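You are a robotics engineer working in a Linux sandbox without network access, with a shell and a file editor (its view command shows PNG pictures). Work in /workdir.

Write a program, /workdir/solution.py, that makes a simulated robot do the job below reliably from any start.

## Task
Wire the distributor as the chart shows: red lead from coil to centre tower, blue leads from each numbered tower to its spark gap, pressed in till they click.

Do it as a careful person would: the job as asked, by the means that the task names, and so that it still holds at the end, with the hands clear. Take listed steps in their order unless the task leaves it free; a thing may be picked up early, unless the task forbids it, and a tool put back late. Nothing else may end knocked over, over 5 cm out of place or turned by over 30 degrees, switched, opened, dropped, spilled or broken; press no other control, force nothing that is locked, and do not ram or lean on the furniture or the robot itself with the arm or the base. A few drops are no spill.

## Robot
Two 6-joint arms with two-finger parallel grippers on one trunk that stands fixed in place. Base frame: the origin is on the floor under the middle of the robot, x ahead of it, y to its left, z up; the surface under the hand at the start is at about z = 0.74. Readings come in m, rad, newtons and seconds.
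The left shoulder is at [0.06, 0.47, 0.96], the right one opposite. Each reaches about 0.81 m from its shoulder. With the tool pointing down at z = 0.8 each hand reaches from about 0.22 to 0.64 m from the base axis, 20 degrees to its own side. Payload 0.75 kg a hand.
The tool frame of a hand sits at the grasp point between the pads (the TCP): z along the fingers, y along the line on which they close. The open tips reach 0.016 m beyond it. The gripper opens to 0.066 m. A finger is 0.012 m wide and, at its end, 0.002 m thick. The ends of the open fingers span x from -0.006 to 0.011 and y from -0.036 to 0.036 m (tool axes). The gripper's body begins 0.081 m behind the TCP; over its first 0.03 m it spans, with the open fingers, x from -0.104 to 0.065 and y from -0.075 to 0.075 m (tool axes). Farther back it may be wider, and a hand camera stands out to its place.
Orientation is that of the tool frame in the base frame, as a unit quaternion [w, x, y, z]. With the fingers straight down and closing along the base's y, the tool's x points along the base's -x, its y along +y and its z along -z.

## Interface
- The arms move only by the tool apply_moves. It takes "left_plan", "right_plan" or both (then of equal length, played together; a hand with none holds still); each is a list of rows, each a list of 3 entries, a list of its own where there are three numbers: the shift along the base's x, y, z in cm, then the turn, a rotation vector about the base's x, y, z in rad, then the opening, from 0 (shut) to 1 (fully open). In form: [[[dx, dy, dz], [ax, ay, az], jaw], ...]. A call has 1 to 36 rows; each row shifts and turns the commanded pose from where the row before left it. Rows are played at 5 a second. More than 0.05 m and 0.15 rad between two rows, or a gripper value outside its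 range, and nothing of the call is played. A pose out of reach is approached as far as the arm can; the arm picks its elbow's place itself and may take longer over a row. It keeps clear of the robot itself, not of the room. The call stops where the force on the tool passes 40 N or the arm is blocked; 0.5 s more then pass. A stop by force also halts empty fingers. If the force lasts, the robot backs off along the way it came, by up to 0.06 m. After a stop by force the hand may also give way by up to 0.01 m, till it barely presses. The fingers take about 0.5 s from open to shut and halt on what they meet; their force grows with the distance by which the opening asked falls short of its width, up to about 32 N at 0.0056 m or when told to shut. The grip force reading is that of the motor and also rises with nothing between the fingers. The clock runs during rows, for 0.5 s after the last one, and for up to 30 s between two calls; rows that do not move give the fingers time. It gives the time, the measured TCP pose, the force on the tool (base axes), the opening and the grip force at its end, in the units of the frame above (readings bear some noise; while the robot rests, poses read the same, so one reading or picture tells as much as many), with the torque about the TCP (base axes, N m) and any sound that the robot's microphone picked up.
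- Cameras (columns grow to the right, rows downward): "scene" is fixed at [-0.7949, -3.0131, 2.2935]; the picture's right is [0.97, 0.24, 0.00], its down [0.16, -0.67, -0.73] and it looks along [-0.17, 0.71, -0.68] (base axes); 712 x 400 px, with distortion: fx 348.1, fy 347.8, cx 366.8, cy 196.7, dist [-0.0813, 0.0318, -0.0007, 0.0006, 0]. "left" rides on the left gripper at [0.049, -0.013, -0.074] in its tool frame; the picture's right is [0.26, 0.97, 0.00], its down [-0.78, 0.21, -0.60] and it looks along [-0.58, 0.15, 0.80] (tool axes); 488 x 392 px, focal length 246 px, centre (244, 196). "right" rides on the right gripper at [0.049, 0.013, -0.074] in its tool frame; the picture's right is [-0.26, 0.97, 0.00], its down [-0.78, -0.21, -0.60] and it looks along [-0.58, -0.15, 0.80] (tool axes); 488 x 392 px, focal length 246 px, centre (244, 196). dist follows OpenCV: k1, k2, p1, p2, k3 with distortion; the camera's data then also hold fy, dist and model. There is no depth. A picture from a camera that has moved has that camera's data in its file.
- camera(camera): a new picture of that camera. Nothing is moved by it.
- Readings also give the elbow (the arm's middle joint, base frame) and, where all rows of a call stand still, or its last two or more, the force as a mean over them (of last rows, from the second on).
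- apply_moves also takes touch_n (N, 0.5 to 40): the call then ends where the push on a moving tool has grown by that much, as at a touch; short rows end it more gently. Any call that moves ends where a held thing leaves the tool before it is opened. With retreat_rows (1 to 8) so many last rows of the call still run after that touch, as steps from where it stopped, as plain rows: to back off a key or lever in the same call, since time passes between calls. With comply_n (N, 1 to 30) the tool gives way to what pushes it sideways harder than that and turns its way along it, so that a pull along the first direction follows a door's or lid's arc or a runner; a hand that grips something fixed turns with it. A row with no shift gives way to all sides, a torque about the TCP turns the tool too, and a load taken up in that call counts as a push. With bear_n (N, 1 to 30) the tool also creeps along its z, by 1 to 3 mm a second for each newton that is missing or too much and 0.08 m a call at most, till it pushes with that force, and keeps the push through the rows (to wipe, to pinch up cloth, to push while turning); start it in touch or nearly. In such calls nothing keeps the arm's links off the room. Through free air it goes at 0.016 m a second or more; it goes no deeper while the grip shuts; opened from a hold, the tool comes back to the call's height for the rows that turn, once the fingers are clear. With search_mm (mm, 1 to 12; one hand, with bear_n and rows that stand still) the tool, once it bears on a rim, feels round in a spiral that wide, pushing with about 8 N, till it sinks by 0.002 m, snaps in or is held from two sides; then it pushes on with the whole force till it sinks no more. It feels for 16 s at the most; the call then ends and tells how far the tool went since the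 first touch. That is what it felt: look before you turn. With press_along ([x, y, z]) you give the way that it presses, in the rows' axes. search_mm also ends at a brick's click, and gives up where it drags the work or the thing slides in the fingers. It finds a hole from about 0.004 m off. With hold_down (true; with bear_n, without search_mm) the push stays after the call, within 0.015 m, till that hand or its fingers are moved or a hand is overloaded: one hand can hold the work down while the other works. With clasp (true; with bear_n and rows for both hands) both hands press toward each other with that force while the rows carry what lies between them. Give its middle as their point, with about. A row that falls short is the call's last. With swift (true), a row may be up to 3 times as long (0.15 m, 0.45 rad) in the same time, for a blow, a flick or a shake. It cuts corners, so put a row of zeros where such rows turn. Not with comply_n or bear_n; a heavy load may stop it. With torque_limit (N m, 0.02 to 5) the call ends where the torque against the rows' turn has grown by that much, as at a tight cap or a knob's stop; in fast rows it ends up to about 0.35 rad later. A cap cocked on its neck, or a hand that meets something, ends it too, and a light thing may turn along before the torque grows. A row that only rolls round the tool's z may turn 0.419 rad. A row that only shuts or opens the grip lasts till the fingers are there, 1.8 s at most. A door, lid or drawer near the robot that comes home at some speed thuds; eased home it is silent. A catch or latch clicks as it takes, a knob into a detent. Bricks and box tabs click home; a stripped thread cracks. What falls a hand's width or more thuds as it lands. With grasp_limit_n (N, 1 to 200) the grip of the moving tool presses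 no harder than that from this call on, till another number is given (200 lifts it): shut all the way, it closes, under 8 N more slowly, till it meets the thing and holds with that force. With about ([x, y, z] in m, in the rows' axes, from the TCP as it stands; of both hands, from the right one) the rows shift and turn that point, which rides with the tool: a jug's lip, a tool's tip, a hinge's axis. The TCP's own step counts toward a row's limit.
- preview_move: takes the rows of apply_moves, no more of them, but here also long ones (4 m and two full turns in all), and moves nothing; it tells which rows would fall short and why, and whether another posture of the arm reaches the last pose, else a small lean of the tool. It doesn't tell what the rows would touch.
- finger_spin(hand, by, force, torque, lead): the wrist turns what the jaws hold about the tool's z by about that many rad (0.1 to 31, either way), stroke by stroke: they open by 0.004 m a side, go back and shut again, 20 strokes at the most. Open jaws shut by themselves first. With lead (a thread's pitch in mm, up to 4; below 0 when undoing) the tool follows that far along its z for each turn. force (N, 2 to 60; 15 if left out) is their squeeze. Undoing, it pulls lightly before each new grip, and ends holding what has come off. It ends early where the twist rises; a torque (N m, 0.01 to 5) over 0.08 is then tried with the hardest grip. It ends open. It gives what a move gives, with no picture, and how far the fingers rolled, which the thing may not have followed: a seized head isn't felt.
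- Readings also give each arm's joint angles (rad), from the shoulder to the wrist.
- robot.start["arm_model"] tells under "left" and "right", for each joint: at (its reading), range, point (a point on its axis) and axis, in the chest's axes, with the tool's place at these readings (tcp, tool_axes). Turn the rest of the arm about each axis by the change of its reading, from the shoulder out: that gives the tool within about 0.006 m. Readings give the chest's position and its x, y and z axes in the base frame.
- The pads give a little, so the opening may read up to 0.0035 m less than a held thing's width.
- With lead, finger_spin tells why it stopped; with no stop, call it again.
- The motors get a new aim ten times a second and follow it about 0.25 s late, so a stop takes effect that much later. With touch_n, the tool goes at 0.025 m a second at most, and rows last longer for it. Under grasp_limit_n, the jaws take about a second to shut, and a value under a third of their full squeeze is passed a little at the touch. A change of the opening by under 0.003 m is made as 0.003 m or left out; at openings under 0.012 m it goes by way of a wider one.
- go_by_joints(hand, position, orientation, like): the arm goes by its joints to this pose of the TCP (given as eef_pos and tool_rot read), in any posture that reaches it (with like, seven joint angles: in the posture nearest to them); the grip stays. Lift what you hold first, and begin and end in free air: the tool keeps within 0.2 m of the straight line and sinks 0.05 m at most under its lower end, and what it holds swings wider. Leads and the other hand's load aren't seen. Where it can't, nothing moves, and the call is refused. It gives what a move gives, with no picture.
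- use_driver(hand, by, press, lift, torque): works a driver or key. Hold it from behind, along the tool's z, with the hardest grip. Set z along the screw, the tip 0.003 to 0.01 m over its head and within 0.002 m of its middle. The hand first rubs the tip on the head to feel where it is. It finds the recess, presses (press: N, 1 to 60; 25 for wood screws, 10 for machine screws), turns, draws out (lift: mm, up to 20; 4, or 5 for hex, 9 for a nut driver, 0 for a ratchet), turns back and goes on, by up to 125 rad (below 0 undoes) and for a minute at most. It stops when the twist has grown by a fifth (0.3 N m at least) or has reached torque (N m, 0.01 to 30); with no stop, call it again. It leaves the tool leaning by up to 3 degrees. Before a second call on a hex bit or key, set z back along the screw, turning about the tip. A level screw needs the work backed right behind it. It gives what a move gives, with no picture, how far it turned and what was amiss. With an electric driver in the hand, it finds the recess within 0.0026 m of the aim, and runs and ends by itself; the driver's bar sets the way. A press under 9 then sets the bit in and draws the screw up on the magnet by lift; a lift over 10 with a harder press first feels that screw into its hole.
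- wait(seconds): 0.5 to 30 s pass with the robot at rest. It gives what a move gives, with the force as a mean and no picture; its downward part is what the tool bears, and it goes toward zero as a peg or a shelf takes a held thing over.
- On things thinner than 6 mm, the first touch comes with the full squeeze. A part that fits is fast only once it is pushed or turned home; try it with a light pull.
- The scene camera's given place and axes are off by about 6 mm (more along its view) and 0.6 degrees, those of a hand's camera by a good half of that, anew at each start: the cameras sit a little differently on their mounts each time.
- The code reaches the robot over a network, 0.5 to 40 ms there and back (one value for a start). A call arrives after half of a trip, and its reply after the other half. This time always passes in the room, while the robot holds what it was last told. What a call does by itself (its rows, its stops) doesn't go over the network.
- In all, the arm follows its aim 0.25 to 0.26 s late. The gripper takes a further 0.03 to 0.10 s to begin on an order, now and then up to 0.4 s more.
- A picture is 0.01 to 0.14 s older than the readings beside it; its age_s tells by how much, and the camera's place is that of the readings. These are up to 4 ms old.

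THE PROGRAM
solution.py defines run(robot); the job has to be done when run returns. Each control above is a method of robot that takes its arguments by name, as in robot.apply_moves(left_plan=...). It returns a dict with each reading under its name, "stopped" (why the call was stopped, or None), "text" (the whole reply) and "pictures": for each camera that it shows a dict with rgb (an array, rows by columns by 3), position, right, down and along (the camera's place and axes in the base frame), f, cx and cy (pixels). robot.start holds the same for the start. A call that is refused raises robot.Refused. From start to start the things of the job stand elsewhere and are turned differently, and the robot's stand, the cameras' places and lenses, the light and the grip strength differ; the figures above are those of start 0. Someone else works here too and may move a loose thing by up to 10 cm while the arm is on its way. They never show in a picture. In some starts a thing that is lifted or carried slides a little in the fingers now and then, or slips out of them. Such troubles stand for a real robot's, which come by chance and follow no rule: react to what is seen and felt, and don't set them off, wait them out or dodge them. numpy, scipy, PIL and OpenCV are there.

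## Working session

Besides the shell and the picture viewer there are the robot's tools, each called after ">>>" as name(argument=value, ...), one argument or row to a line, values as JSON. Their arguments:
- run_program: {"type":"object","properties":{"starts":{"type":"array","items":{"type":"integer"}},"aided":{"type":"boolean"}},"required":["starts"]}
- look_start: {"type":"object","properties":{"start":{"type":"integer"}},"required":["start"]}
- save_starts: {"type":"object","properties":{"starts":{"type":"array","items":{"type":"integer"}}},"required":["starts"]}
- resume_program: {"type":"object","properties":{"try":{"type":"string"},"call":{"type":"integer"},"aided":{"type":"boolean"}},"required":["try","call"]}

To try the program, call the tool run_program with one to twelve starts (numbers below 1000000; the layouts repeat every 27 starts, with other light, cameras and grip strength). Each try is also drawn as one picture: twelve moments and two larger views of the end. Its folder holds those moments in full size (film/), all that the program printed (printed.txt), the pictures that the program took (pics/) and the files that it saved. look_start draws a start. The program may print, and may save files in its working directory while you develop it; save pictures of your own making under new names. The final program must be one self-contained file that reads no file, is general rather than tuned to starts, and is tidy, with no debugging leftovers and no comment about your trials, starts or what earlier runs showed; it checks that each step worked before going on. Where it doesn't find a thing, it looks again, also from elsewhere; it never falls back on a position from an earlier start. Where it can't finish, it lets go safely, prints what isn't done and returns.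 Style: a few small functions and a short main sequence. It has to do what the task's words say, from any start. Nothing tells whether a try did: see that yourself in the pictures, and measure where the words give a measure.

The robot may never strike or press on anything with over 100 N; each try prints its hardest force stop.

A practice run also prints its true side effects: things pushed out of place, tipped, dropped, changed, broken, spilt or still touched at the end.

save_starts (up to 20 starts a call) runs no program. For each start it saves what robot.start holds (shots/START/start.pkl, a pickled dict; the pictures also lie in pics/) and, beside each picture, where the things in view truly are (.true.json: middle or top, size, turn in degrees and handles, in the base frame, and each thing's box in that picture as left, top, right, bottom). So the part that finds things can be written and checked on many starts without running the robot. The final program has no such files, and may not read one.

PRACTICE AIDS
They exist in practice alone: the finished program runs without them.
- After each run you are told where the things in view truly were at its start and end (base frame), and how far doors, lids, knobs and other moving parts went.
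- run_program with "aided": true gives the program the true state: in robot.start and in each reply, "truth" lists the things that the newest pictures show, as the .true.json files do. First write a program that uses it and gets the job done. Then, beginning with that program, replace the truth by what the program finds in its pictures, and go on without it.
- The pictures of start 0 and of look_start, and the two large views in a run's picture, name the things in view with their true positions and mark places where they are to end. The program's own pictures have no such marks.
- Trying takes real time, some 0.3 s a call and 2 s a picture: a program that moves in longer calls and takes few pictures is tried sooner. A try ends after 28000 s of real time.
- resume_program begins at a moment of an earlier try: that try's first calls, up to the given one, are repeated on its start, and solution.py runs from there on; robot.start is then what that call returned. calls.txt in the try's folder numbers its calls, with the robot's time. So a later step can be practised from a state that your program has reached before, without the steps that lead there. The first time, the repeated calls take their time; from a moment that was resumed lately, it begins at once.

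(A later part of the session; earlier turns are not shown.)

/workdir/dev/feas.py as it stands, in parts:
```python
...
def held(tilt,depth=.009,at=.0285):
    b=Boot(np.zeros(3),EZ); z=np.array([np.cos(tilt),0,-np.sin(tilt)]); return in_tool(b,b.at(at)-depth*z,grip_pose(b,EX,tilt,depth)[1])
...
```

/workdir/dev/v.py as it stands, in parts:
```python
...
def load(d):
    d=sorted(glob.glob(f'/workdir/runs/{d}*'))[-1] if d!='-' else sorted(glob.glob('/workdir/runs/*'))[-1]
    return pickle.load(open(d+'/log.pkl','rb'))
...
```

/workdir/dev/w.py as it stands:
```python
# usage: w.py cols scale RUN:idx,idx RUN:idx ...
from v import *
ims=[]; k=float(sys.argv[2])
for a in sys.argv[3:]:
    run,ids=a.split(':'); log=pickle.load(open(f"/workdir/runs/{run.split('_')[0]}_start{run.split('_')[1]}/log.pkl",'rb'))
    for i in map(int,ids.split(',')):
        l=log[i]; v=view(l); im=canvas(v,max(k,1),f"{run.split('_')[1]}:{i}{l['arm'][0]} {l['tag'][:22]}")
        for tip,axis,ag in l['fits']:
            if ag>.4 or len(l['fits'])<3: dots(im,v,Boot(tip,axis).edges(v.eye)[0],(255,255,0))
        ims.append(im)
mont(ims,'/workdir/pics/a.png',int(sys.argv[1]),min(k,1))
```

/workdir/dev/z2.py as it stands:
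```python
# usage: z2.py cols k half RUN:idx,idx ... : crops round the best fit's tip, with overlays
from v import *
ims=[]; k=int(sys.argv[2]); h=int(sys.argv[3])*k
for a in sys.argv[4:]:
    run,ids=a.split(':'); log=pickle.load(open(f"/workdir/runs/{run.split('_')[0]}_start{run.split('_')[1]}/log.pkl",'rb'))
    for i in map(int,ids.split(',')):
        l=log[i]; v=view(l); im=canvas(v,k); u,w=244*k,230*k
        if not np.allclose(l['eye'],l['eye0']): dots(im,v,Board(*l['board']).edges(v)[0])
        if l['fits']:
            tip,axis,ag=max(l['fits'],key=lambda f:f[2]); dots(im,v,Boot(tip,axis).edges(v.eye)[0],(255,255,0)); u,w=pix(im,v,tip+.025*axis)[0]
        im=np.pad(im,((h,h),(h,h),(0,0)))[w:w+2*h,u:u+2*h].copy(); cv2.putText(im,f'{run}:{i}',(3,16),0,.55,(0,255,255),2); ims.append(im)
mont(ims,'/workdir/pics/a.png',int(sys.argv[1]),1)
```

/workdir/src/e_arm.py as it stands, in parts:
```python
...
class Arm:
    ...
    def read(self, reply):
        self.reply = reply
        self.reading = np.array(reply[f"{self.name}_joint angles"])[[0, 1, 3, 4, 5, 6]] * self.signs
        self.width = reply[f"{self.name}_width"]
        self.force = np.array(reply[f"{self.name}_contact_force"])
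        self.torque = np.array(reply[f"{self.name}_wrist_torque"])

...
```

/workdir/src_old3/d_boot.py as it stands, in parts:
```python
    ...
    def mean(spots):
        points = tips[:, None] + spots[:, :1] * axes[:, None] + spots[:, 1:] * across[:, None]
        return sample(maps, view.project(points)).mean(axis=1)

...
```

```bash
cd /workdir && sed -n 36,105p src/g_grip.py; cat dev/s.sh dev/n.sh
```

```text
    return carry_pose(held, tip, EZ, level(heading))


def refind(view, boot, spread, belief, least=0.45, others=()):
    """Finds a boot again near where it is expected, without taking one of the others for it."""
    sight = unit(boot.at(0.027) - view.eye)
    across = unit(np.cross(boot.axis, sight))
    count = int(spread / 0.002)
    middles = grid(boot.at(0.027), (across * 0.002, count), (np.cross(sight, across) * 0.002, count), (sight * 0.008, 1))
    guesses = best_boots(view, middles, fan(boot.axis, sight, 5 * DEG, 3 + count // 4), 0.08, 3)
    guesses = [Boot(guess.tip, guess.axis, boot.colour) for guess in guesses] + [boot]
    fits = [guess.fitted([view], belief) for guess in guesses]
    fits = [fit for fit in fits if fit.agree >= least and not any(fit.overlaps(other, view.eye) for other in others)]
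    if not fits:
        raise Trouble("the boot is not where it was expected")
    return max(fits, key=lambda fit: fit.agree - np.linalg.norm(fit.at(0.027) - boot.at(0.027)) * 5)


def measure_held(arm, view, pin_free=True):
    """Where the boot sits in the fingers now. A pull on the cable can pivot it there, which only a free pin shows."""
    if not arm.has_boot():
        raise Trouble("there is no boot between the fingers")
    point, axes = arm.seen_pose(view)
    last, fits = carried(arm.held, point, axes), []
    for swing in np.array([0, -15, 15, -30, 30] if pin_free else [0]) * DEG:
        before = last.moved(np.r_[0, 0, 0, swing * axes[:, 1]])

        def belief(boot):
            return np.r_[(boot.at(GRIP_AT) - point) @ axes[:, 1] / 0.003, (boot.at(0.027) - before.at(0.027)) / 0.003,
                         (boot.axis - before.axis) @ axes / ([0.1, 0.03, 0.1] if swing else 0.03)]

        with suppress(Trouble):
            fits.append(refind(view, before, 0.012, belief, least=0.25))
    if not fits:
        raise Trouble("the boot in the fingers can't be made out")
    boot = max(fits, key=lambda fit: fit.agree - 0.4 * np.linalg.norm(fit.axis - last.axis))
    if np.linalg.norm(boot.axis - last.axis) > .09: note('pivot', round(np.arcsin(-boot.axis @ axes[:, 2]) / DEG), boot.agree, fits[0].agree)
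    arm.held = in_tool(boot, point, axes)
    return boot


def shut_on(arm, boot, pose):
    """Shuts the fingers on a boot that lies between them, and checks the grip."""
    arm.grip(0)
    arm.held, arm.taken_at = in_tool(boot, *pose), arm.pose()
    arm.held.tip[1] = 0
    measure_held(arm, arm.look())
    grip = arm.held.at(GRIP_AT)
    note('held', (grip / MM).round(1), arm.held.axis, arm.width / MM)
    if grip[2] > 0.0175 or abs((grip - 0.01 * EZ) @ arm.held.axis) > 0.007:
        raise Trouble("the boot sits badly in the fingers")


# ---------------------------------------------------------------- boots that lie on the table

def lying(boot):
    return [boot.axis[2] / 0.08, (boot.at(0.027)[2] - TABLE - 0.008) / 0.006]


def clutter(view, boot):
    """How much lies across the boot or where the fingers have to go."""
    maps, across = colour_maps(view), unit(np.cross(EZ, boot.axis))
    beside = [grid(boot.at(0.028) + 0.0145 * side * across, (boot.axis * 0.003, 4), (across * 0.002, 1)) for side in (1, -1)]
    upon = grid(boot.at(0.025), (boot.axis * 0.002, 10))
    return (sum(sample(maps, view.project(spots)[None])[0][:, [0, 2, 3]].max(axis=1).mean() for spots in beside)
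            + 3 * sample(maps, view.project(upon)[None])[0][:, 2:].max(axis=1).mean())


def blue_beside(bench, view, boot):
    """How much blue cable lies on and round a boot; the board's plate is blue too, and left out."""
#!/bin/bash
# s.sh RUN start... : one line per step
r=$1; shift; L=${@:-$(ls /workdir/runs | grep ^$r | sed 's/.*start//' | sort -n)}
for s in $L; do echo "## $s"; grep -E "${P:-free|plan|take|OOPS|hooked|EXC}" /workdir/runs/${r}_start$s/notes.txt | sed 's/  */ /g; s/\[ /[/g; s/ \]/]/g; s/\. / /g; s/\.\]/]/g; s/\b0\.\([0-9]\)/.\1/g; s/second_end/2nd/; s/first_end/1st/; s/did not get through its move (stopped in/stop/; s/ True//; s/ cost / $/; s/^c[0-9]* //' | cut -c1-${W:-130} | head -${N:-60}; done
#!/bin/bash
# n.sh RUN START p0 p1 : notes between two pictures
awk -v a=$3 -v b=$4 '{p=substr($2,2)+0} p>=a && p<=b' /workdir/runs/$1_start$2/notes.txt | sed 's/  */ /g; s/\[ /[/g; s/ \]/]/g; s/\. / /g; s/\.\]/]/g; s/\b0\.\([0-9]\)/.\1/g' | cut -c1-${W:-140}
```

```bash
cd /workdir && P="=====|plan|take|OOPS|hooked|EXC|unseen|free" W=130 dev/s.sh 029 18 1 23 25
```

```text
## 18
p9 ===== 0 0 40.60
p18 free [5 -42 -28] [-.02 -.2 .98]
p18 plan coil -70 $1.12 [10 99 130] [-.2 -.05 .98]
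p24 ===== 0 1 174.50
p26 take l [6 105 128] [-.17 -.02 .98] $.31 h -1 .17 38 28
p38 ===== 1 2 254.20
p47 free [6 60 -72] [0 .19 .98]
p47 plan gap 1 -30 $5.72 [-28 76 44] [.1 .16 .98]
p53 ===== 1 3 357.50
p55 take l [-42 83 38] [.05 .21 .98] $4.58 h -79 .20 30 28
p66 ===== 2 4 308.40
p75 free [-0 -56 -75] [.02 -.19 .98]
p75 plan gap 2 45 $14.92 [-24 -65 41] [.15 -.12 .98]
p88 ===== 2 5 585.70
p93 take l [-95 -102 66] [.43 .03 .9] $5.55 h -24 -.39 30 28
p127 OOPS the tower 2 can't be made out 2nd/take_and_plug/plug/push_home/enter/hover/pin_offset
p128 ===== 2 5 806.00
p133 ===== 2 5 806.00
p143 take r [-71 -87 94] [-.61 .55 .58] $7.33 h 68 -.44 38 28
p160 ===== 3 6 1047.20
p169 free [12 -61 -73] [-.05 -.2 .98]
p169 plan gap 3 70 $1.79 [-2 -88 43] [.18 -.11 .98]
p177 ===== 3 7 1148.00
p179 take r [-24 -149 61] [.22 .11 .97] $.70 h 96 -.09 38 28
p194 ===== 4 8 1231.20
p209 free unseen
p209 plan gap 4 110 $13.35 [-123 -153 30] [-.18 -.07 .98]
p209 OOPS the lead hangs awkwardly from this boot 1st
p209 ===== 4 8 1376.80
p213 OOPS the right arm stop row 6 1st/fetch/pick_up/go/move/follow/command
p214 ===== 4 8 1419.00
p218 OOPS the right arm stop row 6 1st/fetch/pick_up/go/move/follow/command
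p219 ===== 4 8 1461.50
p223 OOPS the right arm stop row 5 1st/fetch/pick_up/go/move/follow/command
p224 ===== 4 8 1503.50
p228 OOPS the right arm stop row 5 1st/fetch/pick_up/go/move/follow/command
p229 ===== 4 8 1545.30
p233 OOPS the right arm stop row 6 1st/fetch/pick_up/go/move/follow/command
## 1
p9 ===== 0 0 42.10
p24 free [0 41 -31] [-.02 .17 .99]
p24 plan centre tower 5 $3.80 [45 54 150] [-.04 .16 .99]
p32 ===== 0 1 225.80
p36 take l [33 48 168] [.16 .13 .98] $.56 h -102 .16 38 28
p61 ===== 1 2 342.70
p71 free [-8 79 -125] [-.01 .01 1]
p71 plan gap 1 -20 $9.93 [-44 105 43] [-0 .01 1]
p81 ===== 1 3 451.70
p83 take l [-100 106 26] [.29 .06 .96] $5.48 h 13 -.30 30 28
p93 hooked .09 [13.8 -16.6 -13.3] [.6 -.62 1.44]
p93 hooked .08 [7.9 -12.1 -8.3] [.35 -.42 .98]
p93 OOPS the left arm stop row 7 park/travel/follow/command
p94 hooked 0 [12.2 -16.5 -10.8] [1.2 -.4 2.3]
p94 hooked .00 [14 -18.7 -11.4] [1.4 -.3 2.4]
p94 hooked .00 [13.4 -19.4 -11.1] [1.5 -.2 2.4]
p94 hooked .00 [12.3 -19.9 -10] [1.5 -.3 2.5]
p94 hooked .00 [12 -18.4 -9] [1.5 -.1 2.4]
p94 ===== 2 4 515.10
p94 OOPS the left arm stop row 6 1st/use/travel/follow/command
p95 ===== 2 4 540.00
p95 OOPS the left arm stop row 6 1st/use/travel/follow/command
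p96 ===== 2 4 559.50
p96 OOPS the left arm stop row 6 1st/use/travel/follow/command
p97 ===== 2 4 591.70
p106 free [7 2 -140] [.85 -.34 .41]
p106 plan gap 2 10 $41.71 [-57 -22 64] [.89 -.18 .41]
p113 ===== 2 5 702.30
p115 take l [-150 -31 20] [.44 .47 .77] $4.61 h 19 -.59 30 28
p119 OOPS there is no boot between the fingers 2nd/take_and_plug/take_loose/shut_on/measure_held
p120 ===== 2 5 770.60
p123 take l [-120 -25 21] [.01 .6 .8] $7.78 h 47 -.49 30 22
p127 OOPS there is no boot between the fingers 2nd/take_and_plug/take_loose/shut_on/measure_held
p128 hooked .02 [3.4 -6.1 -2.3] [.09 -.03 -.01]
p128 ===== 2 5 826.50
p130 take l [-117 71 22] [.6 -.17 .78] $6.08 h -22 -.62 30 28
p180 OOPS the pin did not find the tower 2 2nd/take_and_plug/plug/push_home/enter
## 23
p9 ===== 0 0 41.70
p18 free [20 49 -58] [-.08 .06 1]
p18 plan coil -65 $4.48 [101 120 100] [.02 .1 1]
p39 ===== 0 1 197.80
p41 take l [92 152 90] [.06 .1 .99] $1.11 h -49 .03 38 28
p54 ===== 1 2 283.30
p63 free [-6 73 -96] [-.08 .27 .96]
p63 plan gap 1 -35 $7.90 [-27 91 40] [.09 .27 .96]
p69 ===== 1 3 382.40
p71 take l [-38 80 39] [.14 .14 .98] $4.87 h -66 .07 30 28
p82 ===== 2 4 337.30
p91 free [-2 -66 -82] [-.02 -.22 .97]
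p91 plan gap 2 45 $12.96 [-18 -74 42] [.14 -.17 .97]
p98 ===== 2 5 593.10
p102 take l [-97 -73 66] [.4 -.19 .9] $4.33 h -10 -.43 30 28
p113 ===== 3 6 627.90
p123 free [70 12 -138] [.44 -.85 .29]
p123 plan gap 3 -10 $20.88 [7 -79 22] [.29 -.91 .29]
p123 OOPS the lead hangs awkwardly from this boot 1st
p123 ===== 3 6 794.00
p133 free [-21 -63 -78] [-.49 .17 .85]
p133 plan gap 3 85 $2.76 [-3 -104 38] [-.21 -.48 .85]
p140 ===== 3 7 920.10
p164 take r [2 -133 18] [-.15 -.74 .65] $16.30 h -149 -.61 38 28
p167 OOPS something is in the right hand's way 2nd/take_and_plug/take_loose/go
p168 ===== 3 7 1140.10
p171 take r [3 -84 34] [-.18 -.6 .78] $35.10 h -72 -.56 30 28
p172 OOPS the right arm stop row 4 2nd/take_and_plug/take_loose/travel/go/move/follow/command
p173 hooked .02 [-5.2 -17.3 .5] [-.06 .11 .25]
p173 hooked .00 [-18.6 -30.4 6.4] [-.04 .26 .79]
p173 hooked .00 [-3 -7.2 13.4] [.02 .54 .47]
p173 hooked .00 [-9.6 -9.6 8.3] [.01 .16 .57]
p173 hooked .00 [-7.9 -9.3 10] [.16 .36 .59]
p173 hooked .02 [-7.5 -14.7 -3.8] [-.17 -.09 -.18]
p173 hooked .02 [-4.3 -11.2 -.5] [-.17 -.02 -.13]
p173 hooked .02 [-3.3 -11.4 -2.3] [-.02 -.07 -.03]
p173 hooked .00 [7.2 9 2.4] [0 -.03 -.04]
p173 ===== 3 7 1226.70
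p192 take r [-17 -116 42] [.75 -.65 -.13] $1.65 h 59 -.81 38 28
p196 OOPS there is no boot between the fingers 2nd/take_and_plug/take_loose/shut_on/measure_held
p197 ===== 3 7 1430.60
p217 OOPS the free boot for the tower 3 can't be found 2nd
p217 ===== 3 7 1604.00
p241 take r [-4 -105 33] [-.17 -.6 .78] $39.11 h -93 -.61 38 28
p242 OOPS the right arm can't reach [.45 -.07 .83] 2nd/take_and_plug/take_loose/travel
p243 hooked .02 [-7.1 -15.6 -2.2] [.21 -.21 .31]
p243 hooked .02 [-7.3 -10.8 -1.4] [-.01 -.06 .25]
p243 hooked .02 [-19.4 -14.6 -6.5] [-.07 -.61 .72]
p243 hooked .00 [-25.6 -14.6 -.6] [-.17 -.97 .99]
p243 hooked .00 [-25.6 -14.6 -.6] [-.17 -.97 .99]
p243 hooked .02 [-6 -6.3 .5] [.28 -.38 .42]
p243 hooked .00 [-.8 -.7 .9] [.14 -.13 .26]
p243 hooked .00 [2.8 1.5 1.8] [.08 -.13 .26]
p243 hooked .00 [2.8 1.5 1.8] [.08 -.13 .26]
p243 hooked .00 [2.8 1.5 1.8] [.08 -.13 .26]
p243 hooked .02 [-.6 .2 4.2] [-.1 -.46 .2]
p243 hooked .00 [.1 -2 4.4] [-.05 -.74 .18]
p243 hooked .00 [2.2 .8 5.2] [-.23 -.2 .16]
p243 hooked .00 [2.2 .8 5.2] [-.23 -.2 .16]
p243 hooked .00 [2.2 .8 5.2] [-.23 -.2 .16]
## 25
p8 ===== 0 0 41.00
p18 free [-24 63 -138] [-.99 -.06 .1]
p18 plan coil 5 $5.20 [19 178 20] [-.98 -.15 .1]
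p44 ===== 0 1 220.20
p46 take l [46 174 40] [-.02 -.49 .87] $1.08 h -15 -.12 30 28
p56 ===== 1 2 308.50
p66 free [13 61 -83] [-.03 .22 .97]
p66 plan gap 1 -15 $6.07 [-36 84 41] [.03 .22 .97]
p73 ===== 1 3 412.40
p75 take l [-63 89 40] [.05 .21 .98] $4.06 h -19 .02 30 28
p96 OOPS the boot did not snap into the tower 1 2nd/take_and_plug/plug/push_home
p97 ===== 1 3 558.50
p102 ===== 1 3 593.80
p116 take l [71 39 161] [-.04 -0 1] $11.91 h -31 .04 30 22
p123 ===== 2 4 560.20
p133 free [-13 60 -87] [-.09 .26 .96]
p133 plan gap 2 75 $9.95 [-125 -22 29] [-.28 -.02 .96]
p140 ===== 2 5 898.10
p142 take l [-128 -10 28] [-.17 .03 .98] $4.18 h -49 .14 38 28
p153 ===== 3 6 903.40
p162 free [-7 -68 -84] [-.05 -.21 .98]
p162 plan gap 3 80 $2.71 [2 -96 44] [.2 -.08 .98]
p168 ===== 3 7 1099.80
p170 take r [-6 -97 39] [.21 -.06 .98] $.68 h 95 .08 38 28
p204 ===== 4 8 1204.70
p220 free [-33 -101 -141] [-.05 .12 .99]
p220 plan gap 4 100 $7.02 [41 -146 43] [-.11 -.07 .99]
p228 ===== 4 9 1357.00
p230 take r [29 -173 28] [-.11 .15 .98] $1.82 h 100 -.17 38 28
```

```bash
cd /workdir && W=170 dev/n.sh 029 1 106 135; python dev/w.py 4 0.8 029_1:114,115,116,117,118,119,120,126
```

```text
c383 p106 free [7 2 -140] [.85 -.34 .41]
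c383 p106 plan gap 2 10 cost 41.71 [-57 -22 64] [.89 -.18 .41]
c387 p106 slack [2 11 5 2 2 6] [-1 17 4 2 -1 -2]
c388 p107 entry gap 2 cost .48 h 10 w 68
c391 p107 force [-1.2 -3.5 1.5]
c392 p108 off [-2.7 2.2 7.1] [.1 .1] 177 .73
c393 p109 off [-2.6 2.2 7.1] [-.1 .1] 176 .70
c395 p110 off [1.9 1.5 5.8] [-.4 -.3] 153 .73
c397 p111 off [.5 .1 3] [-.2 -.1] 153 .69
c398 p111 lowered
c399 p112 off [-.2 -.4 -5.7] [-1.2 .8] 144 .75
c410 p112 press 1/3/2 3/2/4 4/4/4 5/5/4 10/4/5 10/6/5 10/9/7 14/5/9* 16/5/9*
c411 p113 off [-.4 -.4 -14.3] [1 .5] 154 .77
c416 p113 ===== 2 5 702.30
c419 p114 seen ((2.29 .99) (.75 .33)) pairs ()
c421 p115 seen ((.66 .26) (1.01 .71) (.71 .37) (.65 .33)) pairs (3.17 .49 .35)
c421 p115 take l [-150 -31 20] [.44 .47 .77] cost 4.61 h 19 -.59 30 28
c425 p116 refound [-138 -40 17] [.56 .35 .75] .64
c427 p117 refound [-131 -34 7] [.46 .65 .6] .82
c435 p119 OOPS there is no boot between the fingers second_end/take_and_plug/take_loose/shut_on/measure_held
c435 p119 at [-134 -28 17] [.362 -.188 -.913] [-1.2 .8 1.4 .5 .7 -2.2] [-1.6 -1 10.5] [-.08 -.11 -.09]
c437 p120 observed
c447 p120 ===== 2 5 770.60
c449 p121 seen ((1.66 .69)) pairs ()
c451 p122 seen () pairs ()
c453 p123 seen ((.88 .30)) pairs (2.01)
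c453 p123 take l [-120 -25 21] [.01 .6 .8] cost 7.78 h 47 -.49 30 22
c455 p124 refound [-118 -26 22] [.08 .57 .82] .50
c457 p125 refound [-118 -20 17] [-.01 .63 .77] .51
c457 p125 way 2 -1.47
c463 p127 OOPS there is no boot between the fingers second_end/take_and_plug/take_loose/shut_on/measure_held
c463 p127 at [-127 -20 24] [.517 .223 -.826] [-1.3 1 1 .6 1.3 -2.7] [-2.7 -.7 0] [.07 -.04 .22]
c465 p128 observed
c471 p128 !! False (left hand oor: row 3 (row 3: the arm would meet the robot's body; short by .006 m and .035 rad))
c471 p128 hooked .02 [3.4 -6.1 -2.3] [.09 -.03 -.01]
c479 p128 ===== 2 5 826.50
c482 p129 seen ((1.85 1.00)) pairs ()
c485 p130 seen ((2.10 .94)) pairs (3.73)
c485 p130 take l [-117 71 22] [.6 -.17 .78] cost 6.08 h -22 -.62 30 28
c488 p131 refound [-117 70 22] [.64 -.13 .76] .80
c490 p132 refound [-117 69 22] [.64 -.14 .75] .78
c492 p133 refound [-117 69 22] [.67 -.18 .72] .70
c495 p134 held [.4 .7 7.5] [-.878 .02 -.478] 15.30
c499 p134 slack [3 9 4 4 4 6] [1 18 3 13 -2 -3]
c500 p135 entry tower 2 cost 1.03 h -63 w -63
c503 p135 force [-2.4 2.9 .7]
```

View /workdir/pics/a.png

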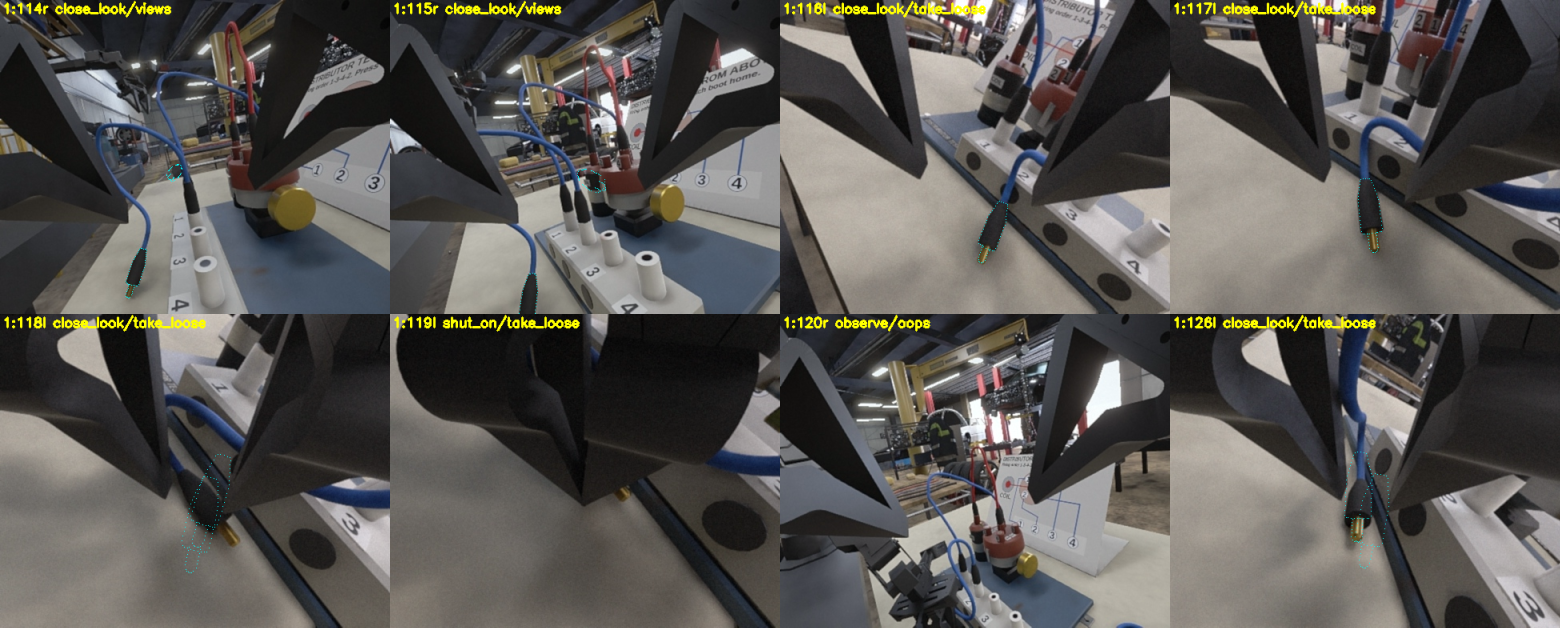

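```bash
cd /workdir && W=200 dev/n.sh 029 18 194 218; python dev/w.py 4 0.8 029_18:196,201,203,205,207,209,212,213
```

```text
c686 p194 off [-.3 -1.7 -13.7] [.9 .6] 94 .57
c697 p194 ===== 4 8 1231.20
c703 p197 ((blue [.214 -.238] 30 .00 -1 2 1.25) (blue [.246 -.268] 27 .00 1 2 1.25))
c703 p197 chosen blue [.246 -.268 .746] 22
c713 p200 held [-.8 -2.8 10.7] [-.936 .007 -.352] 15.50
c719 p201 seen () pairs ()
c721 p202 seen () pairs ()
c724 p203 seen () pairs ()
c726 p204 seen () pairs ()
c729 p205 seen () pairs ()
c731 p206 seen ((.78 .60)) pairs ()
c733 p207 seen () pairs ()
c735 p208 seen ((.78 .59)) pairs (-.02)
c737 p209 pivot 12 .63 .49
c737 p209 free unseen
c737 p209 plan gap 4 110 cost 13.35 [-123 -153 30] [-.18 -.07 .98]
c743 p209 OOPS the lead hangs awkwardly from this boot first_end
c743 p209 at [-93 -255 145] [-.196 -.006 -.981] [.5 0 2.2 .1 1.1 .4] [.1 .2 -2.5] [.08 -.06 -.04]
c749 p209 ===== 4 8 1376.80
c755 p212 ((blue [.211 -.205] 38 .00 -1 9 4) (blue [.3 -.235] -4 .89 1 9 4))
c755 p212 chosen blue [.3 -.235 .746] 38
c755 p212 way 2 -1.11
c759 p213 !! False (stopped in row 6 (right hand): the force on the tool passed its limit at 48 N ; the commanded pose is now the measured one)
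c759 p213 OOPS the right arm did not get through its move (stopped in row 6 first_end/fetch/pick_up/go/move/follow/command
c759 p213 at [-76 -173 63] [-.567 .1 -.817] [.5 .6 1.8 .4 1.3 .4] [-2.1 -.6 1.2] [.08 -.08 -.04]
c761 p214 observed
c774 p214 ===== 4 8 1419.00
c780 p217 ((blue [.212 -.206] 38 .00 -1 9 4) (blue [.299 -.236] -9 .10 1 9 4))
c780 p217 chosen blue [.299 -.236 .747] 38
c780 p217 way 2 -.63
c784 p218 !! False (stopped in row 6 (right hand): the force on the tool passed its limit at 53 N ; the commanded pose is now the measured one)
c784 p218 OOPS the right arm did not get through its move (stopped in row 6 first_end/fetch/pick_up/go/move/follow/command
c784 p218 at [-74 -176 63] [-.565 .103 -.819] [.5 .6 1.8 .4 1.3 .4] [-2.1 -.9 2] [.07 -.08 -.03]
```

View /workdir/pics/a.png

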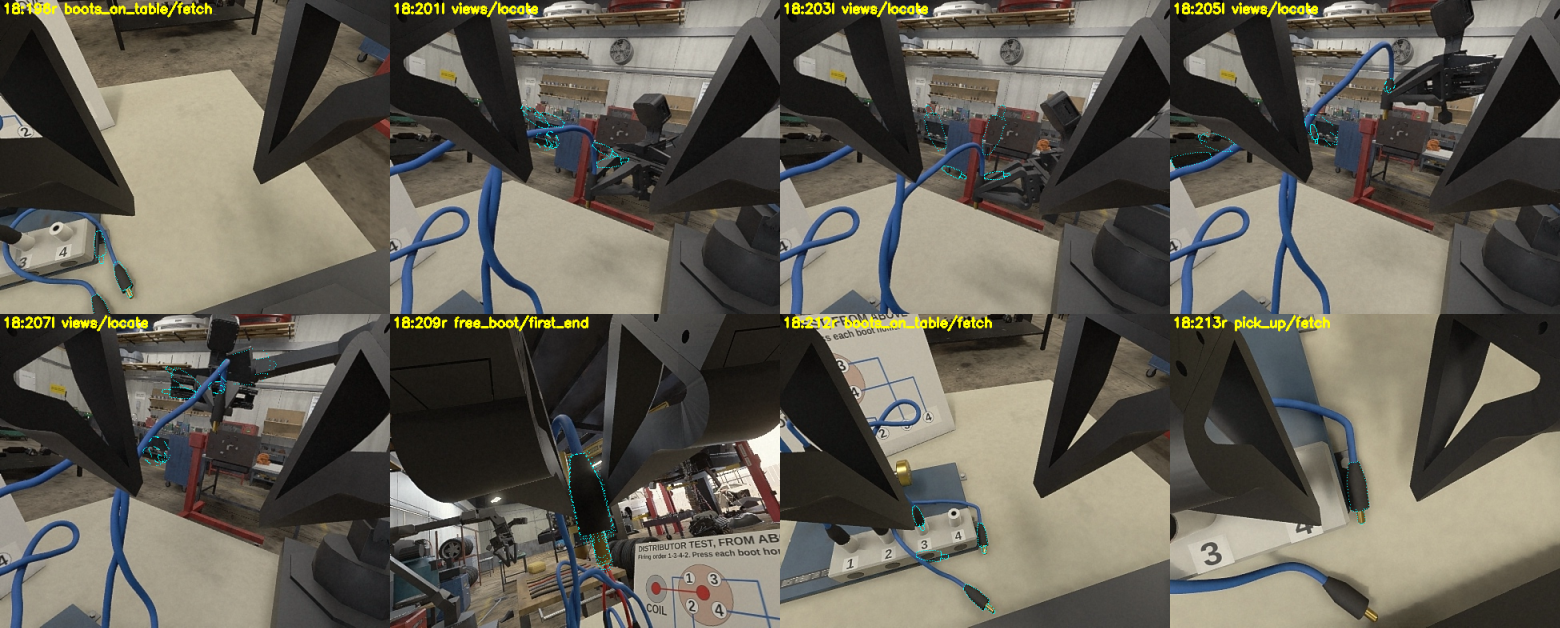

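```bash
cd /workdir && cat > dev/ent.py <<'EOF'
import sys, re, pickle, glob, numpy as np
for run in sys.argv[1:]:
  for d in sorted(glob.glob(f'/workdir/runs/{run}_start*'), key=lambda s:int(s.split('start')[-1])):
    L = open(d+'/notes.txt').read().split('\n'); log = pickle.load(open(d+'/log.pkl','rb'))
    out=[]; cur=None; held=None
    for l in L:
        w = l.split()
        if len(w)<3: continue
        p=int(w[1][1:])
        if w[2]=='held': held=[float(x) for x in re.findall(r'-?\d+\.?\d*', ' '.join(w[3:]))]
        if w[2]=='entry':
            m=re.search(r'entry (.*) cost (\S+) h (\S+)', l); cur=dict(s=m[1].replace('tower ','T').replace('gap ','G').replace('centre tower','Ce')[:2],h=int(m[3]),p0=p,n=0,low=0,press=0,end='',tilt=round(np.degrees(np.arcsin(-held[5]))),pq=None); out.append(cur)
        elif cur is not None:
            if w[2]=='off':
                cur['n']+=1
                if cur['pq'] is None: cur['pq']=p
            elif w[2]=='lowered': cur['low']+=1
            elif w[2]=='press': cur['press']+=1
            elif w[2]=='OOPS': cur['end']='X'; cur=None
            elif w[2]=='=====': cur=None
    s=d.split('start')[-1]
    print(s, ' '.join(f"{c['s']}:{c['n']}{c['end']}" for c in out))
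    for c in out:
        if (c['n']>11 or c['end']) and c['pq']:
            e=log[c['pq']]; print('     ', c['s'], e['arm'][0], 'p',c['p0'],'h',c['h'],'tilt',c['tilt'],'n',c['n'],'low',c['low'],'press',c['press'],c['end'],'q',e['reading'].round(1))
EOF
python dev/ent.py 029
```

```text
1 Ce:7 co:20 G1:9 T1:5X G2:6 T2:45X
      co l p 41 h -105 tilt 38 n 20 low 2 press 1  q [-0.4  0.6  1.4 -1.1  1.2  1.9]
      T1 l p 88 h -30 tilt 30 n 5 low 1 press 1 X q [-0.9  0.5  1.6  1.7  0.3 -1.8]
      T2 l p 135 h -63 tilt 29 n 45 low 3 press 0 X q [-0.7  0.4  1.8 -2.   0.4  2.2]
7 co:5 Ce:41X
      Ce l p 69 h -4 tilt -1 n 41 low 3 press 0 X q [-1.   0.5  1.8  2.   1.  -2.4]
8 co:5 Ce:5 G1:11 T1:5 G2:5 T2:15 G3:7 T3:24X T3:14 G4:11 T4:6
      T2 l p 90 h -53 tilt 41 n 15 low 1 press 1  q [-0.5  0.3  1.9 -1.1  0.4  1.5]
      T3 r p 129 h 64 tilt 22 n 24 low 2 press 0 X q [ 0.8  1.1  0.7  0.9  0.3 -1. ]
      T3 r p 166 h 64 tilt 22 n 14 low 1 press 2  q [ 0.8  1.   0.7  1.   0.3 -1.1]
17 co:4 Ce:12 G1:5 T1:5 G2:38X G2:11 T2:14X T2:61X T2:7 G3:5 T3:10
      Ce l p 30 h 11 tilt 38 n 12 low 1 press 1  q [-1.1  0.9  0.9  0.9  1.2 -1.5]
      G2 r p 79 h -9 tilt 22 n 38 low 3 press 0 X q [ 1.3  0.8  1.5 -1.3  1.3  2.3]
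      T2 r p 152 h 76 tilt 33 n 14 low 1 press 0 X q [ 0.7  0.6  1.4  1.2  0.6 -1.4]
      T2 r p 180 h 84 tilt 37 n 61 low 5 press 2 X q [ 0.7  0.6  1.3  1.1  0.7 -1.4]
18 co:5 Ce:7 G1:5 T1:6 G2:12 T2:28X T2:12 G3:7 T3:10
      G2 r p 76 h 42 tilt 38 n 12 low 1 press 1  q [ 1.1  0.2  2.3 -2.2  0.4  2.5]
      T2 l p 98 h -39 tilt 30 n 28 low 2 press 1 X q [-1.1  0.5  1.8  2.4  0.6 -2.5]
      T2 r p 148 h 83 tilt 37 n 12 low 1 press 3  q [ 0.7  0.4  1.7  1.2  0.6 -1.6]
20 co:5 Ce:7 G1:5 T1:7 G2:9 T2:6 G3:7 T3:11 G4:5 T4:7
21 co:9 Ce:10 G1:5 T1:6 G2:5 T2:8 G3:10 T3:7 G4:6 T4:6
22 co:5 Ce:7 G1:7 T1:5 G2:5 T2:9 G3:8 T3:5 G4:10
23 co:20 Ce:8 G1:5 T1:6 G2:6 T2:6 G3:6
      co l p 19 h -65 tilt 21 n 20 low 2 press 1  q [-0.5  0.5  2.  -2.3  0.9  2.7]
24 co:4 Ce:6 G1:5 T1:9 G2:5 T2:12 G3:7 T3:6 G4:10
      T2 l p 93 h -40 tilt 30 n 12 low 1 press 1  q [-1.1  0.5  1.7  1.8  0.4 -1.9]
25 co:25 Ce:5 G1:6 T1:16X G2:6 T2:6 G3:5 T3:29 G4:7 T4:11
      co l p 19 h 5 tilt 22 n 25 low 2 press 1  q [-1.   0.8  1.3  1.4  1.  -1.8]
      T1 l p 80 h -30 tilt 29 n 16 low 1 press 4 X q [-0.9  0.8  1.2  1.1  0.4 -1.1]
      T3 r p 175 h 100 tilt 38 n 29 low 2 press 1  q [ 0.4  0.9  0.9  1.   1.2 -1.6]
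26 co:6 Ce:8 G1:8 T1:7 G2:5 T2:9 G3:6 T3:10 G4:9 T4:11
```

```bash
cd /workdir && dev/n.sh 029 1 135 165 | cut -d' ' -f2- | paste - - | cut -c1-150; python dev/z2.py 6 3 45 029_1:136,140,142,144,147,150 029_17:80,83,85,88,90,92
```

```text
p135 entry tower 2 cost 1.03 h -63 w -63	p135 force [-2.4 2.9 .7]
p136 pivot 16 .65 .55	p136 off [-4.7 6.5 12] [6.4 -9.5] 98 .65
p137 off [-4.8 6.5 12] [6.4 -9.5] 101 .64	p138 off [21.8 29.1 16.2] [-3.4 -4.1] 77 .69
p139 off [20.1 28.4 16.8] [.1 -.6] 72 .66	p140 off [2.7 2.5 4.8] [1.1 -.9] 88 .64
p141 off [1 1.1 4.7] [1.2 -1] 86 .61	p142 off [-.4 -1.6 4.5] [1.2 -1.1] 99 .66
p143 off [.9 -1 4.5] [1.7 -.6] 94 .58	p143 lowered
p144 off [.9 -.8 .5] [1.8 -1.3] 86 .61	p145 off [.7 -.5 .5] [2 -1.1] 86 .56
p146 off [.9 -.9 .3] [2.1 -1.7] 94 .58	p147 off [.6 -.5 .3] [2.4 -2.1] 102 .63
p148 off [.4 -.4 .3] [2.6 -2.2] 96 .66	p149 off [-.1 .4 .4] [2.8 -2] 86 .57
p150 off [1.7 -2 .3] [2.2 -2.3] 83 .59	p151 off [.4 -.2 .5] [2.4 -2.2] 95 .62
p152 off [-.1 .4 .4] [1.8 -2.3] 94 .65	p153 off [-.3 .5 .4] [2.4 -2.4] 103 .64
p154 off [-.8 3.4 3.6] [1.9 -1.9] 93 .61	p155 off [.9 2.7 8.1] [-.7 .1] 91 .60
p156 off [-.4 -1.2 6.6] [-.3 .4] 100 .58	p157 off [1.3 1.4 4.2] [-.4 .3] 93 .59
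p158 off [-.9 -.1 4] [0 .8] 100 .53	p158 lowered
p159 off [-.7 -1.1 0] [.2 1] 117 .53	p160 off [-.3 -1.6 .1] [-0 1.4] 112 .58
p161 off [-.2 -1.6 .1] [-.1 1.4] 110 .61	p162 off [-.2 -1.6 0] [0 1.6] 123 .56
p163 off [.1 -1.6 0] [-.2 1.5] 116 .56	p164 off [.3 -1.6 .2] [-.1 1.7] 112 .59
p165 off [1 -2 .5] [-.5 1.5] 107 .57	
```

```bash
cd /workdir && dev/n.sh 029 17 79 104 | cut -d' ' -f2- | paste - - | cut -c1-150
```

```text
p79 entry gap 2 cost .95 h -9 w -66	p79 force [-1.6 -3.8 .6]
p80 off [3.5 4.1 13.5] [-.5 -.5] 177 .70	p81 off [3.4 4.2 13.5] [-.6 -.5] 178 .71
p82 off [.4 3.9 7.2] [-.1 .4] 110 .73	p83 pivot 14 .77 .70
p83 off [-5.2 1.1 3.1] [7.8 -1.1] 168 .77	p84 pivot 25 .68 .60
p84 off [-1.1 1.8 4.9] [-10.3 2] 192 .68	p85 off [-1.2 2.3 4.6] [-10.1 1.9] 205 .68
p86 off [-1 1.7 4.2] [-10.5 1.9] 197 .69	p87 off [-2.7 3.7 4.6] [-9.8 2.2] 134 .66
p87 lowered	p88 off [-.1 -.1 -.4] [-10 2.4] 209 .73
p89 off [-.4 .1 -.5] [-10.1 2.7] 206 .71	p90 off [-.7 .5 -.6] [-10.2 2.7] 206 .72
p91 off [-.3 .7 -.5] [-10.2 2.7] 203 .69	p92 off [-.5 1.1 -.6] [-10.4 2.7] 201 .69
p93 off [-0 1 -.5] [-10.8 2.9] 218 .70	p94 off [.3 .9 -.4] [-10.7 3.5] 209 .70
p95 off [.2 1 -.4] [-10.7 3.3] 204 .69	p96 off [.3 1 -.4] [-10.9 3.2] 209 .67
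p97 off [.6 .6 .4] [-11.1 3.6] 202 .72	p98 off [1.3 1.4 4.8] [-11.4 3.3] 182 .68
p98 lowered	p99 off [.4 -.6 1.5] [-11 3.4] 201 .67
p100 off [-.7 -.8 -.4] [-10.9 4.1] 223 .70	p101 off [-.5 -.2 -.5] [-10.7 4.3] 221 .71
p102 off [-.4 .4 -.5] [-10.8 4.2] 215 .71	p103 off [-.3 1.1 -.4] [-11.1 4.3] 224 .70
p104 off [-.1 1.5 -.3] [-11.7 4.6] 220 .72	
```

View /workdir/pics/a.png

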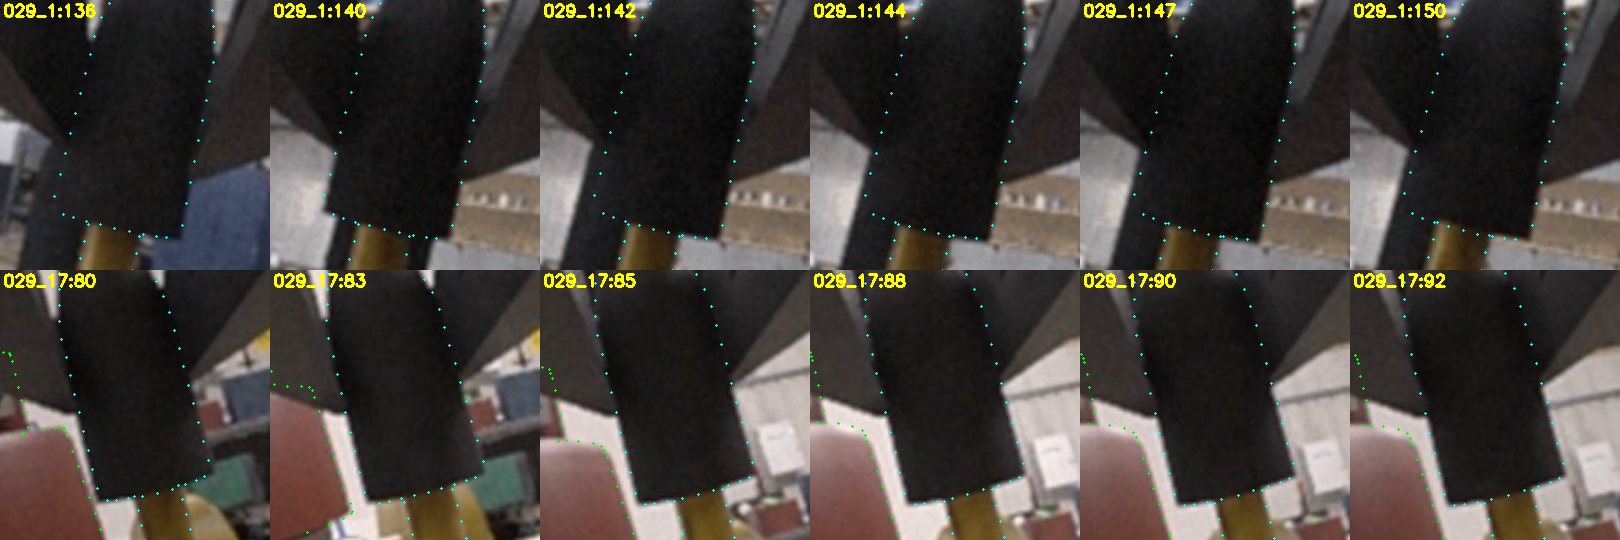

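```bash
cd /workdir && grep -l search_mm src_old*/* dev/* runs/*/solution.py 2>/dev/null | head; ls runs | tr '\n' ' ' | cut -c1-600; ls runs/029_start1; cat > dev/ent2.py <<'EOF'
import sys, re, pickle, glob, numpy as np
rows=[]
for run in sys.argv[1:]:
  for d in sorted(glob.glob(f'/workdir/runs/{run}_start*'), key=lambda s:int(s.split('start')[-1])):
    L = open(d+'/notes.txt').read().split('\n')
    cur=None; tilt=None; last=None
    for l in L:
        w = l.split()
        if len(w)<3: continue
        nums=[float(x) for x in re.findall(r'-?\d+\.?\d*', ' '.join(w[3:]))]
        if w[2]=='held': tilt=round(np.degrees(np.arcsin(-nums[5])))
        if w[2]=='entry':
            m=re.search(r'entry (.*) cost (\S+) h (\S+)', l); cur=dict(s=m[1],h=np.radians(int(m[3])),n=0)
        elif cur is not None:
            if w[2]=='off': cur['n']+=1; last=nums
            elif w[2]=='press':
                h=cur['h']; rows.append((tilt, last[0]*np.cos(h)+last[1]*np.sin(h), -last[0]*np.sin(h)+last[1]*np.cos(h), last[2], cur['n'])); cur=None
            elif w[2] in('OOPS','====='): rows.append((tilt,np.nan,np.nan,np.nan,cur['n'])); cur=None
R=np.array(rows)
for lo,hi in((-10,25),(25,34),(34,50)):
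    r=R[(R[:,0]>=lo)&(R[:,0]<hi)]; ok=r[~np.isnan(r[:,1])]
    print(lo,hi,len(r),'fail',len(r)-len(ok),'range',ok[:,1].mean().round(2),ok[:,1].std().round(2),'side',ok[:,2].mean().round(2),ok[:,2].std().round(2),'n med',np.median(r[:,4]),'n>15',(r[:,4]>15).sum())
    if hi<30: print(r.round(1).tolist())
print(np.percentile(R[~np.isnan(R[:,1]),1],[1,5,25,50,75,95,99]).round(1))
EOF
python dev/ent2.py 027 028 029
```

```text
runs/009_start4/solution.py
003_start0 004_start4 005_start4 006_start4 007_start4 008_start4 008_start5 008_start6 009_start4 010_start4 011_start4 012_start4 013_start4 014_start4 015_start4 016_start4 016_start5 016_start7 017_start7 018_start4 018_start5 018_start7 019_start11 019_start4 019_start5 019_start7 020_start11 020_start15 020_start4 020_start5 021_start5 022_start11 022_start15 022_start17 022_start4 022_start5 022_start7 023_start0 023_start12 023_start15 023_start17 023_start4 023_start7 024_start12 024_start17 025_start12 025_start17 026_start0 026_start1 026_start13 026_start14 026_start17 026_start19 
calls.txt
film
film.png
log.pkl
notes.txt
pics
printed.txt
solution.py
states.pkl
-10 25 11 fail 3 range -0.4 1.03 side 0.06 0.37 n med 12.0 n>15 5
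[[22.0, -1.1, 0.0, -4.3, 2.0], [23.0, -2.6, -0.1, -3.7, 3.0], [22.0, -0.3, -0.4, -5.7, 5.0], [-1.0, nan, nan, nan, 41.0], [22.0, nan, nan, nan, 24.0], [22.0, -0.6, 0.9, -3.1, 12.0], [20.0, -0.5, -0.2, -2.5, 5.0], [22.0, nan, nan, nan, 38.0], [23.0, 0.5, 0.2, -4.6, 4.0], [21.0, 0.7, -0.2, -1.5, 19.0], [22.0, 0.6, 0.0, -4.1, 24.0]]
25 34 43 fail 3 range -0.03 0.82 side -0.12 0.43 n med 5.0 n>15 5
34 50 164 fail 0 range -0.11 0.71 side 0.0 0.31 n med 5.0 n>15 5
[-1.9 -1.2 -0.6 -0.2  0.3  1.2  1.8]
```

```bash
cd /workdir && cat dev/z2.py; sed -i 's/tip + *0\?\.027 *\* *axis/tip+.012*axis/' dev/z2.py; grep -n "027" dev/z2.py
```

```text
# usage: z2.py cols k half RUN:idx,idx ... : crops round the best fit's tip, with overlays
from v import *
ims=[]; k=int(sys.argv[2]); h=int(sys.argv[3])*k
for a in sys.argv[4:]:
    run,ids=a.split(':'); log=pickle.load(open(f"/workdir/runs/{run.split('_')[0]}_start{run.split('_')[1]}/log.pkl",'rb'))
    for i in map(int,ids.split(',')):
        l=log[i]; v=view(l); im=canvas(v,k); u,w=244*k,230*k
        if not np.allclose(l['eye'],l['eye0']): dots(im,v,Board(*l['board']).edges(v)[0])
        if l['fits']:
            tip,axis,ag=max(l['fits'],key=lambda f:f[2]); dots(im,v,Boot(tip,axis).edges(v.eye)[0],(255,255,0)); u,w=pix(im,v,tip+.025*axis)[0]
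        im=np.pad(im,((h,h),(h,h),(0,0)))[w:w+2*h,u:u+2*h].copy(); cv2.putText(im,f'{run}:{i}',(3,16),0,.55,(0,255,255),2); ims.append(im)
mont(ims,'/workdir/pics/a.png',int(sys.argv[1]),1)
```

```bash
cd /workdir && sed -i 's/tip+.025\*axis/tip+.008*axis/' dev/z2.py && python dev/z2.py 5 3 52 029_1:142,144,150,160,165 029_17:88,92 029_25:27,30 029_8:138
```

```text
(no output)
```

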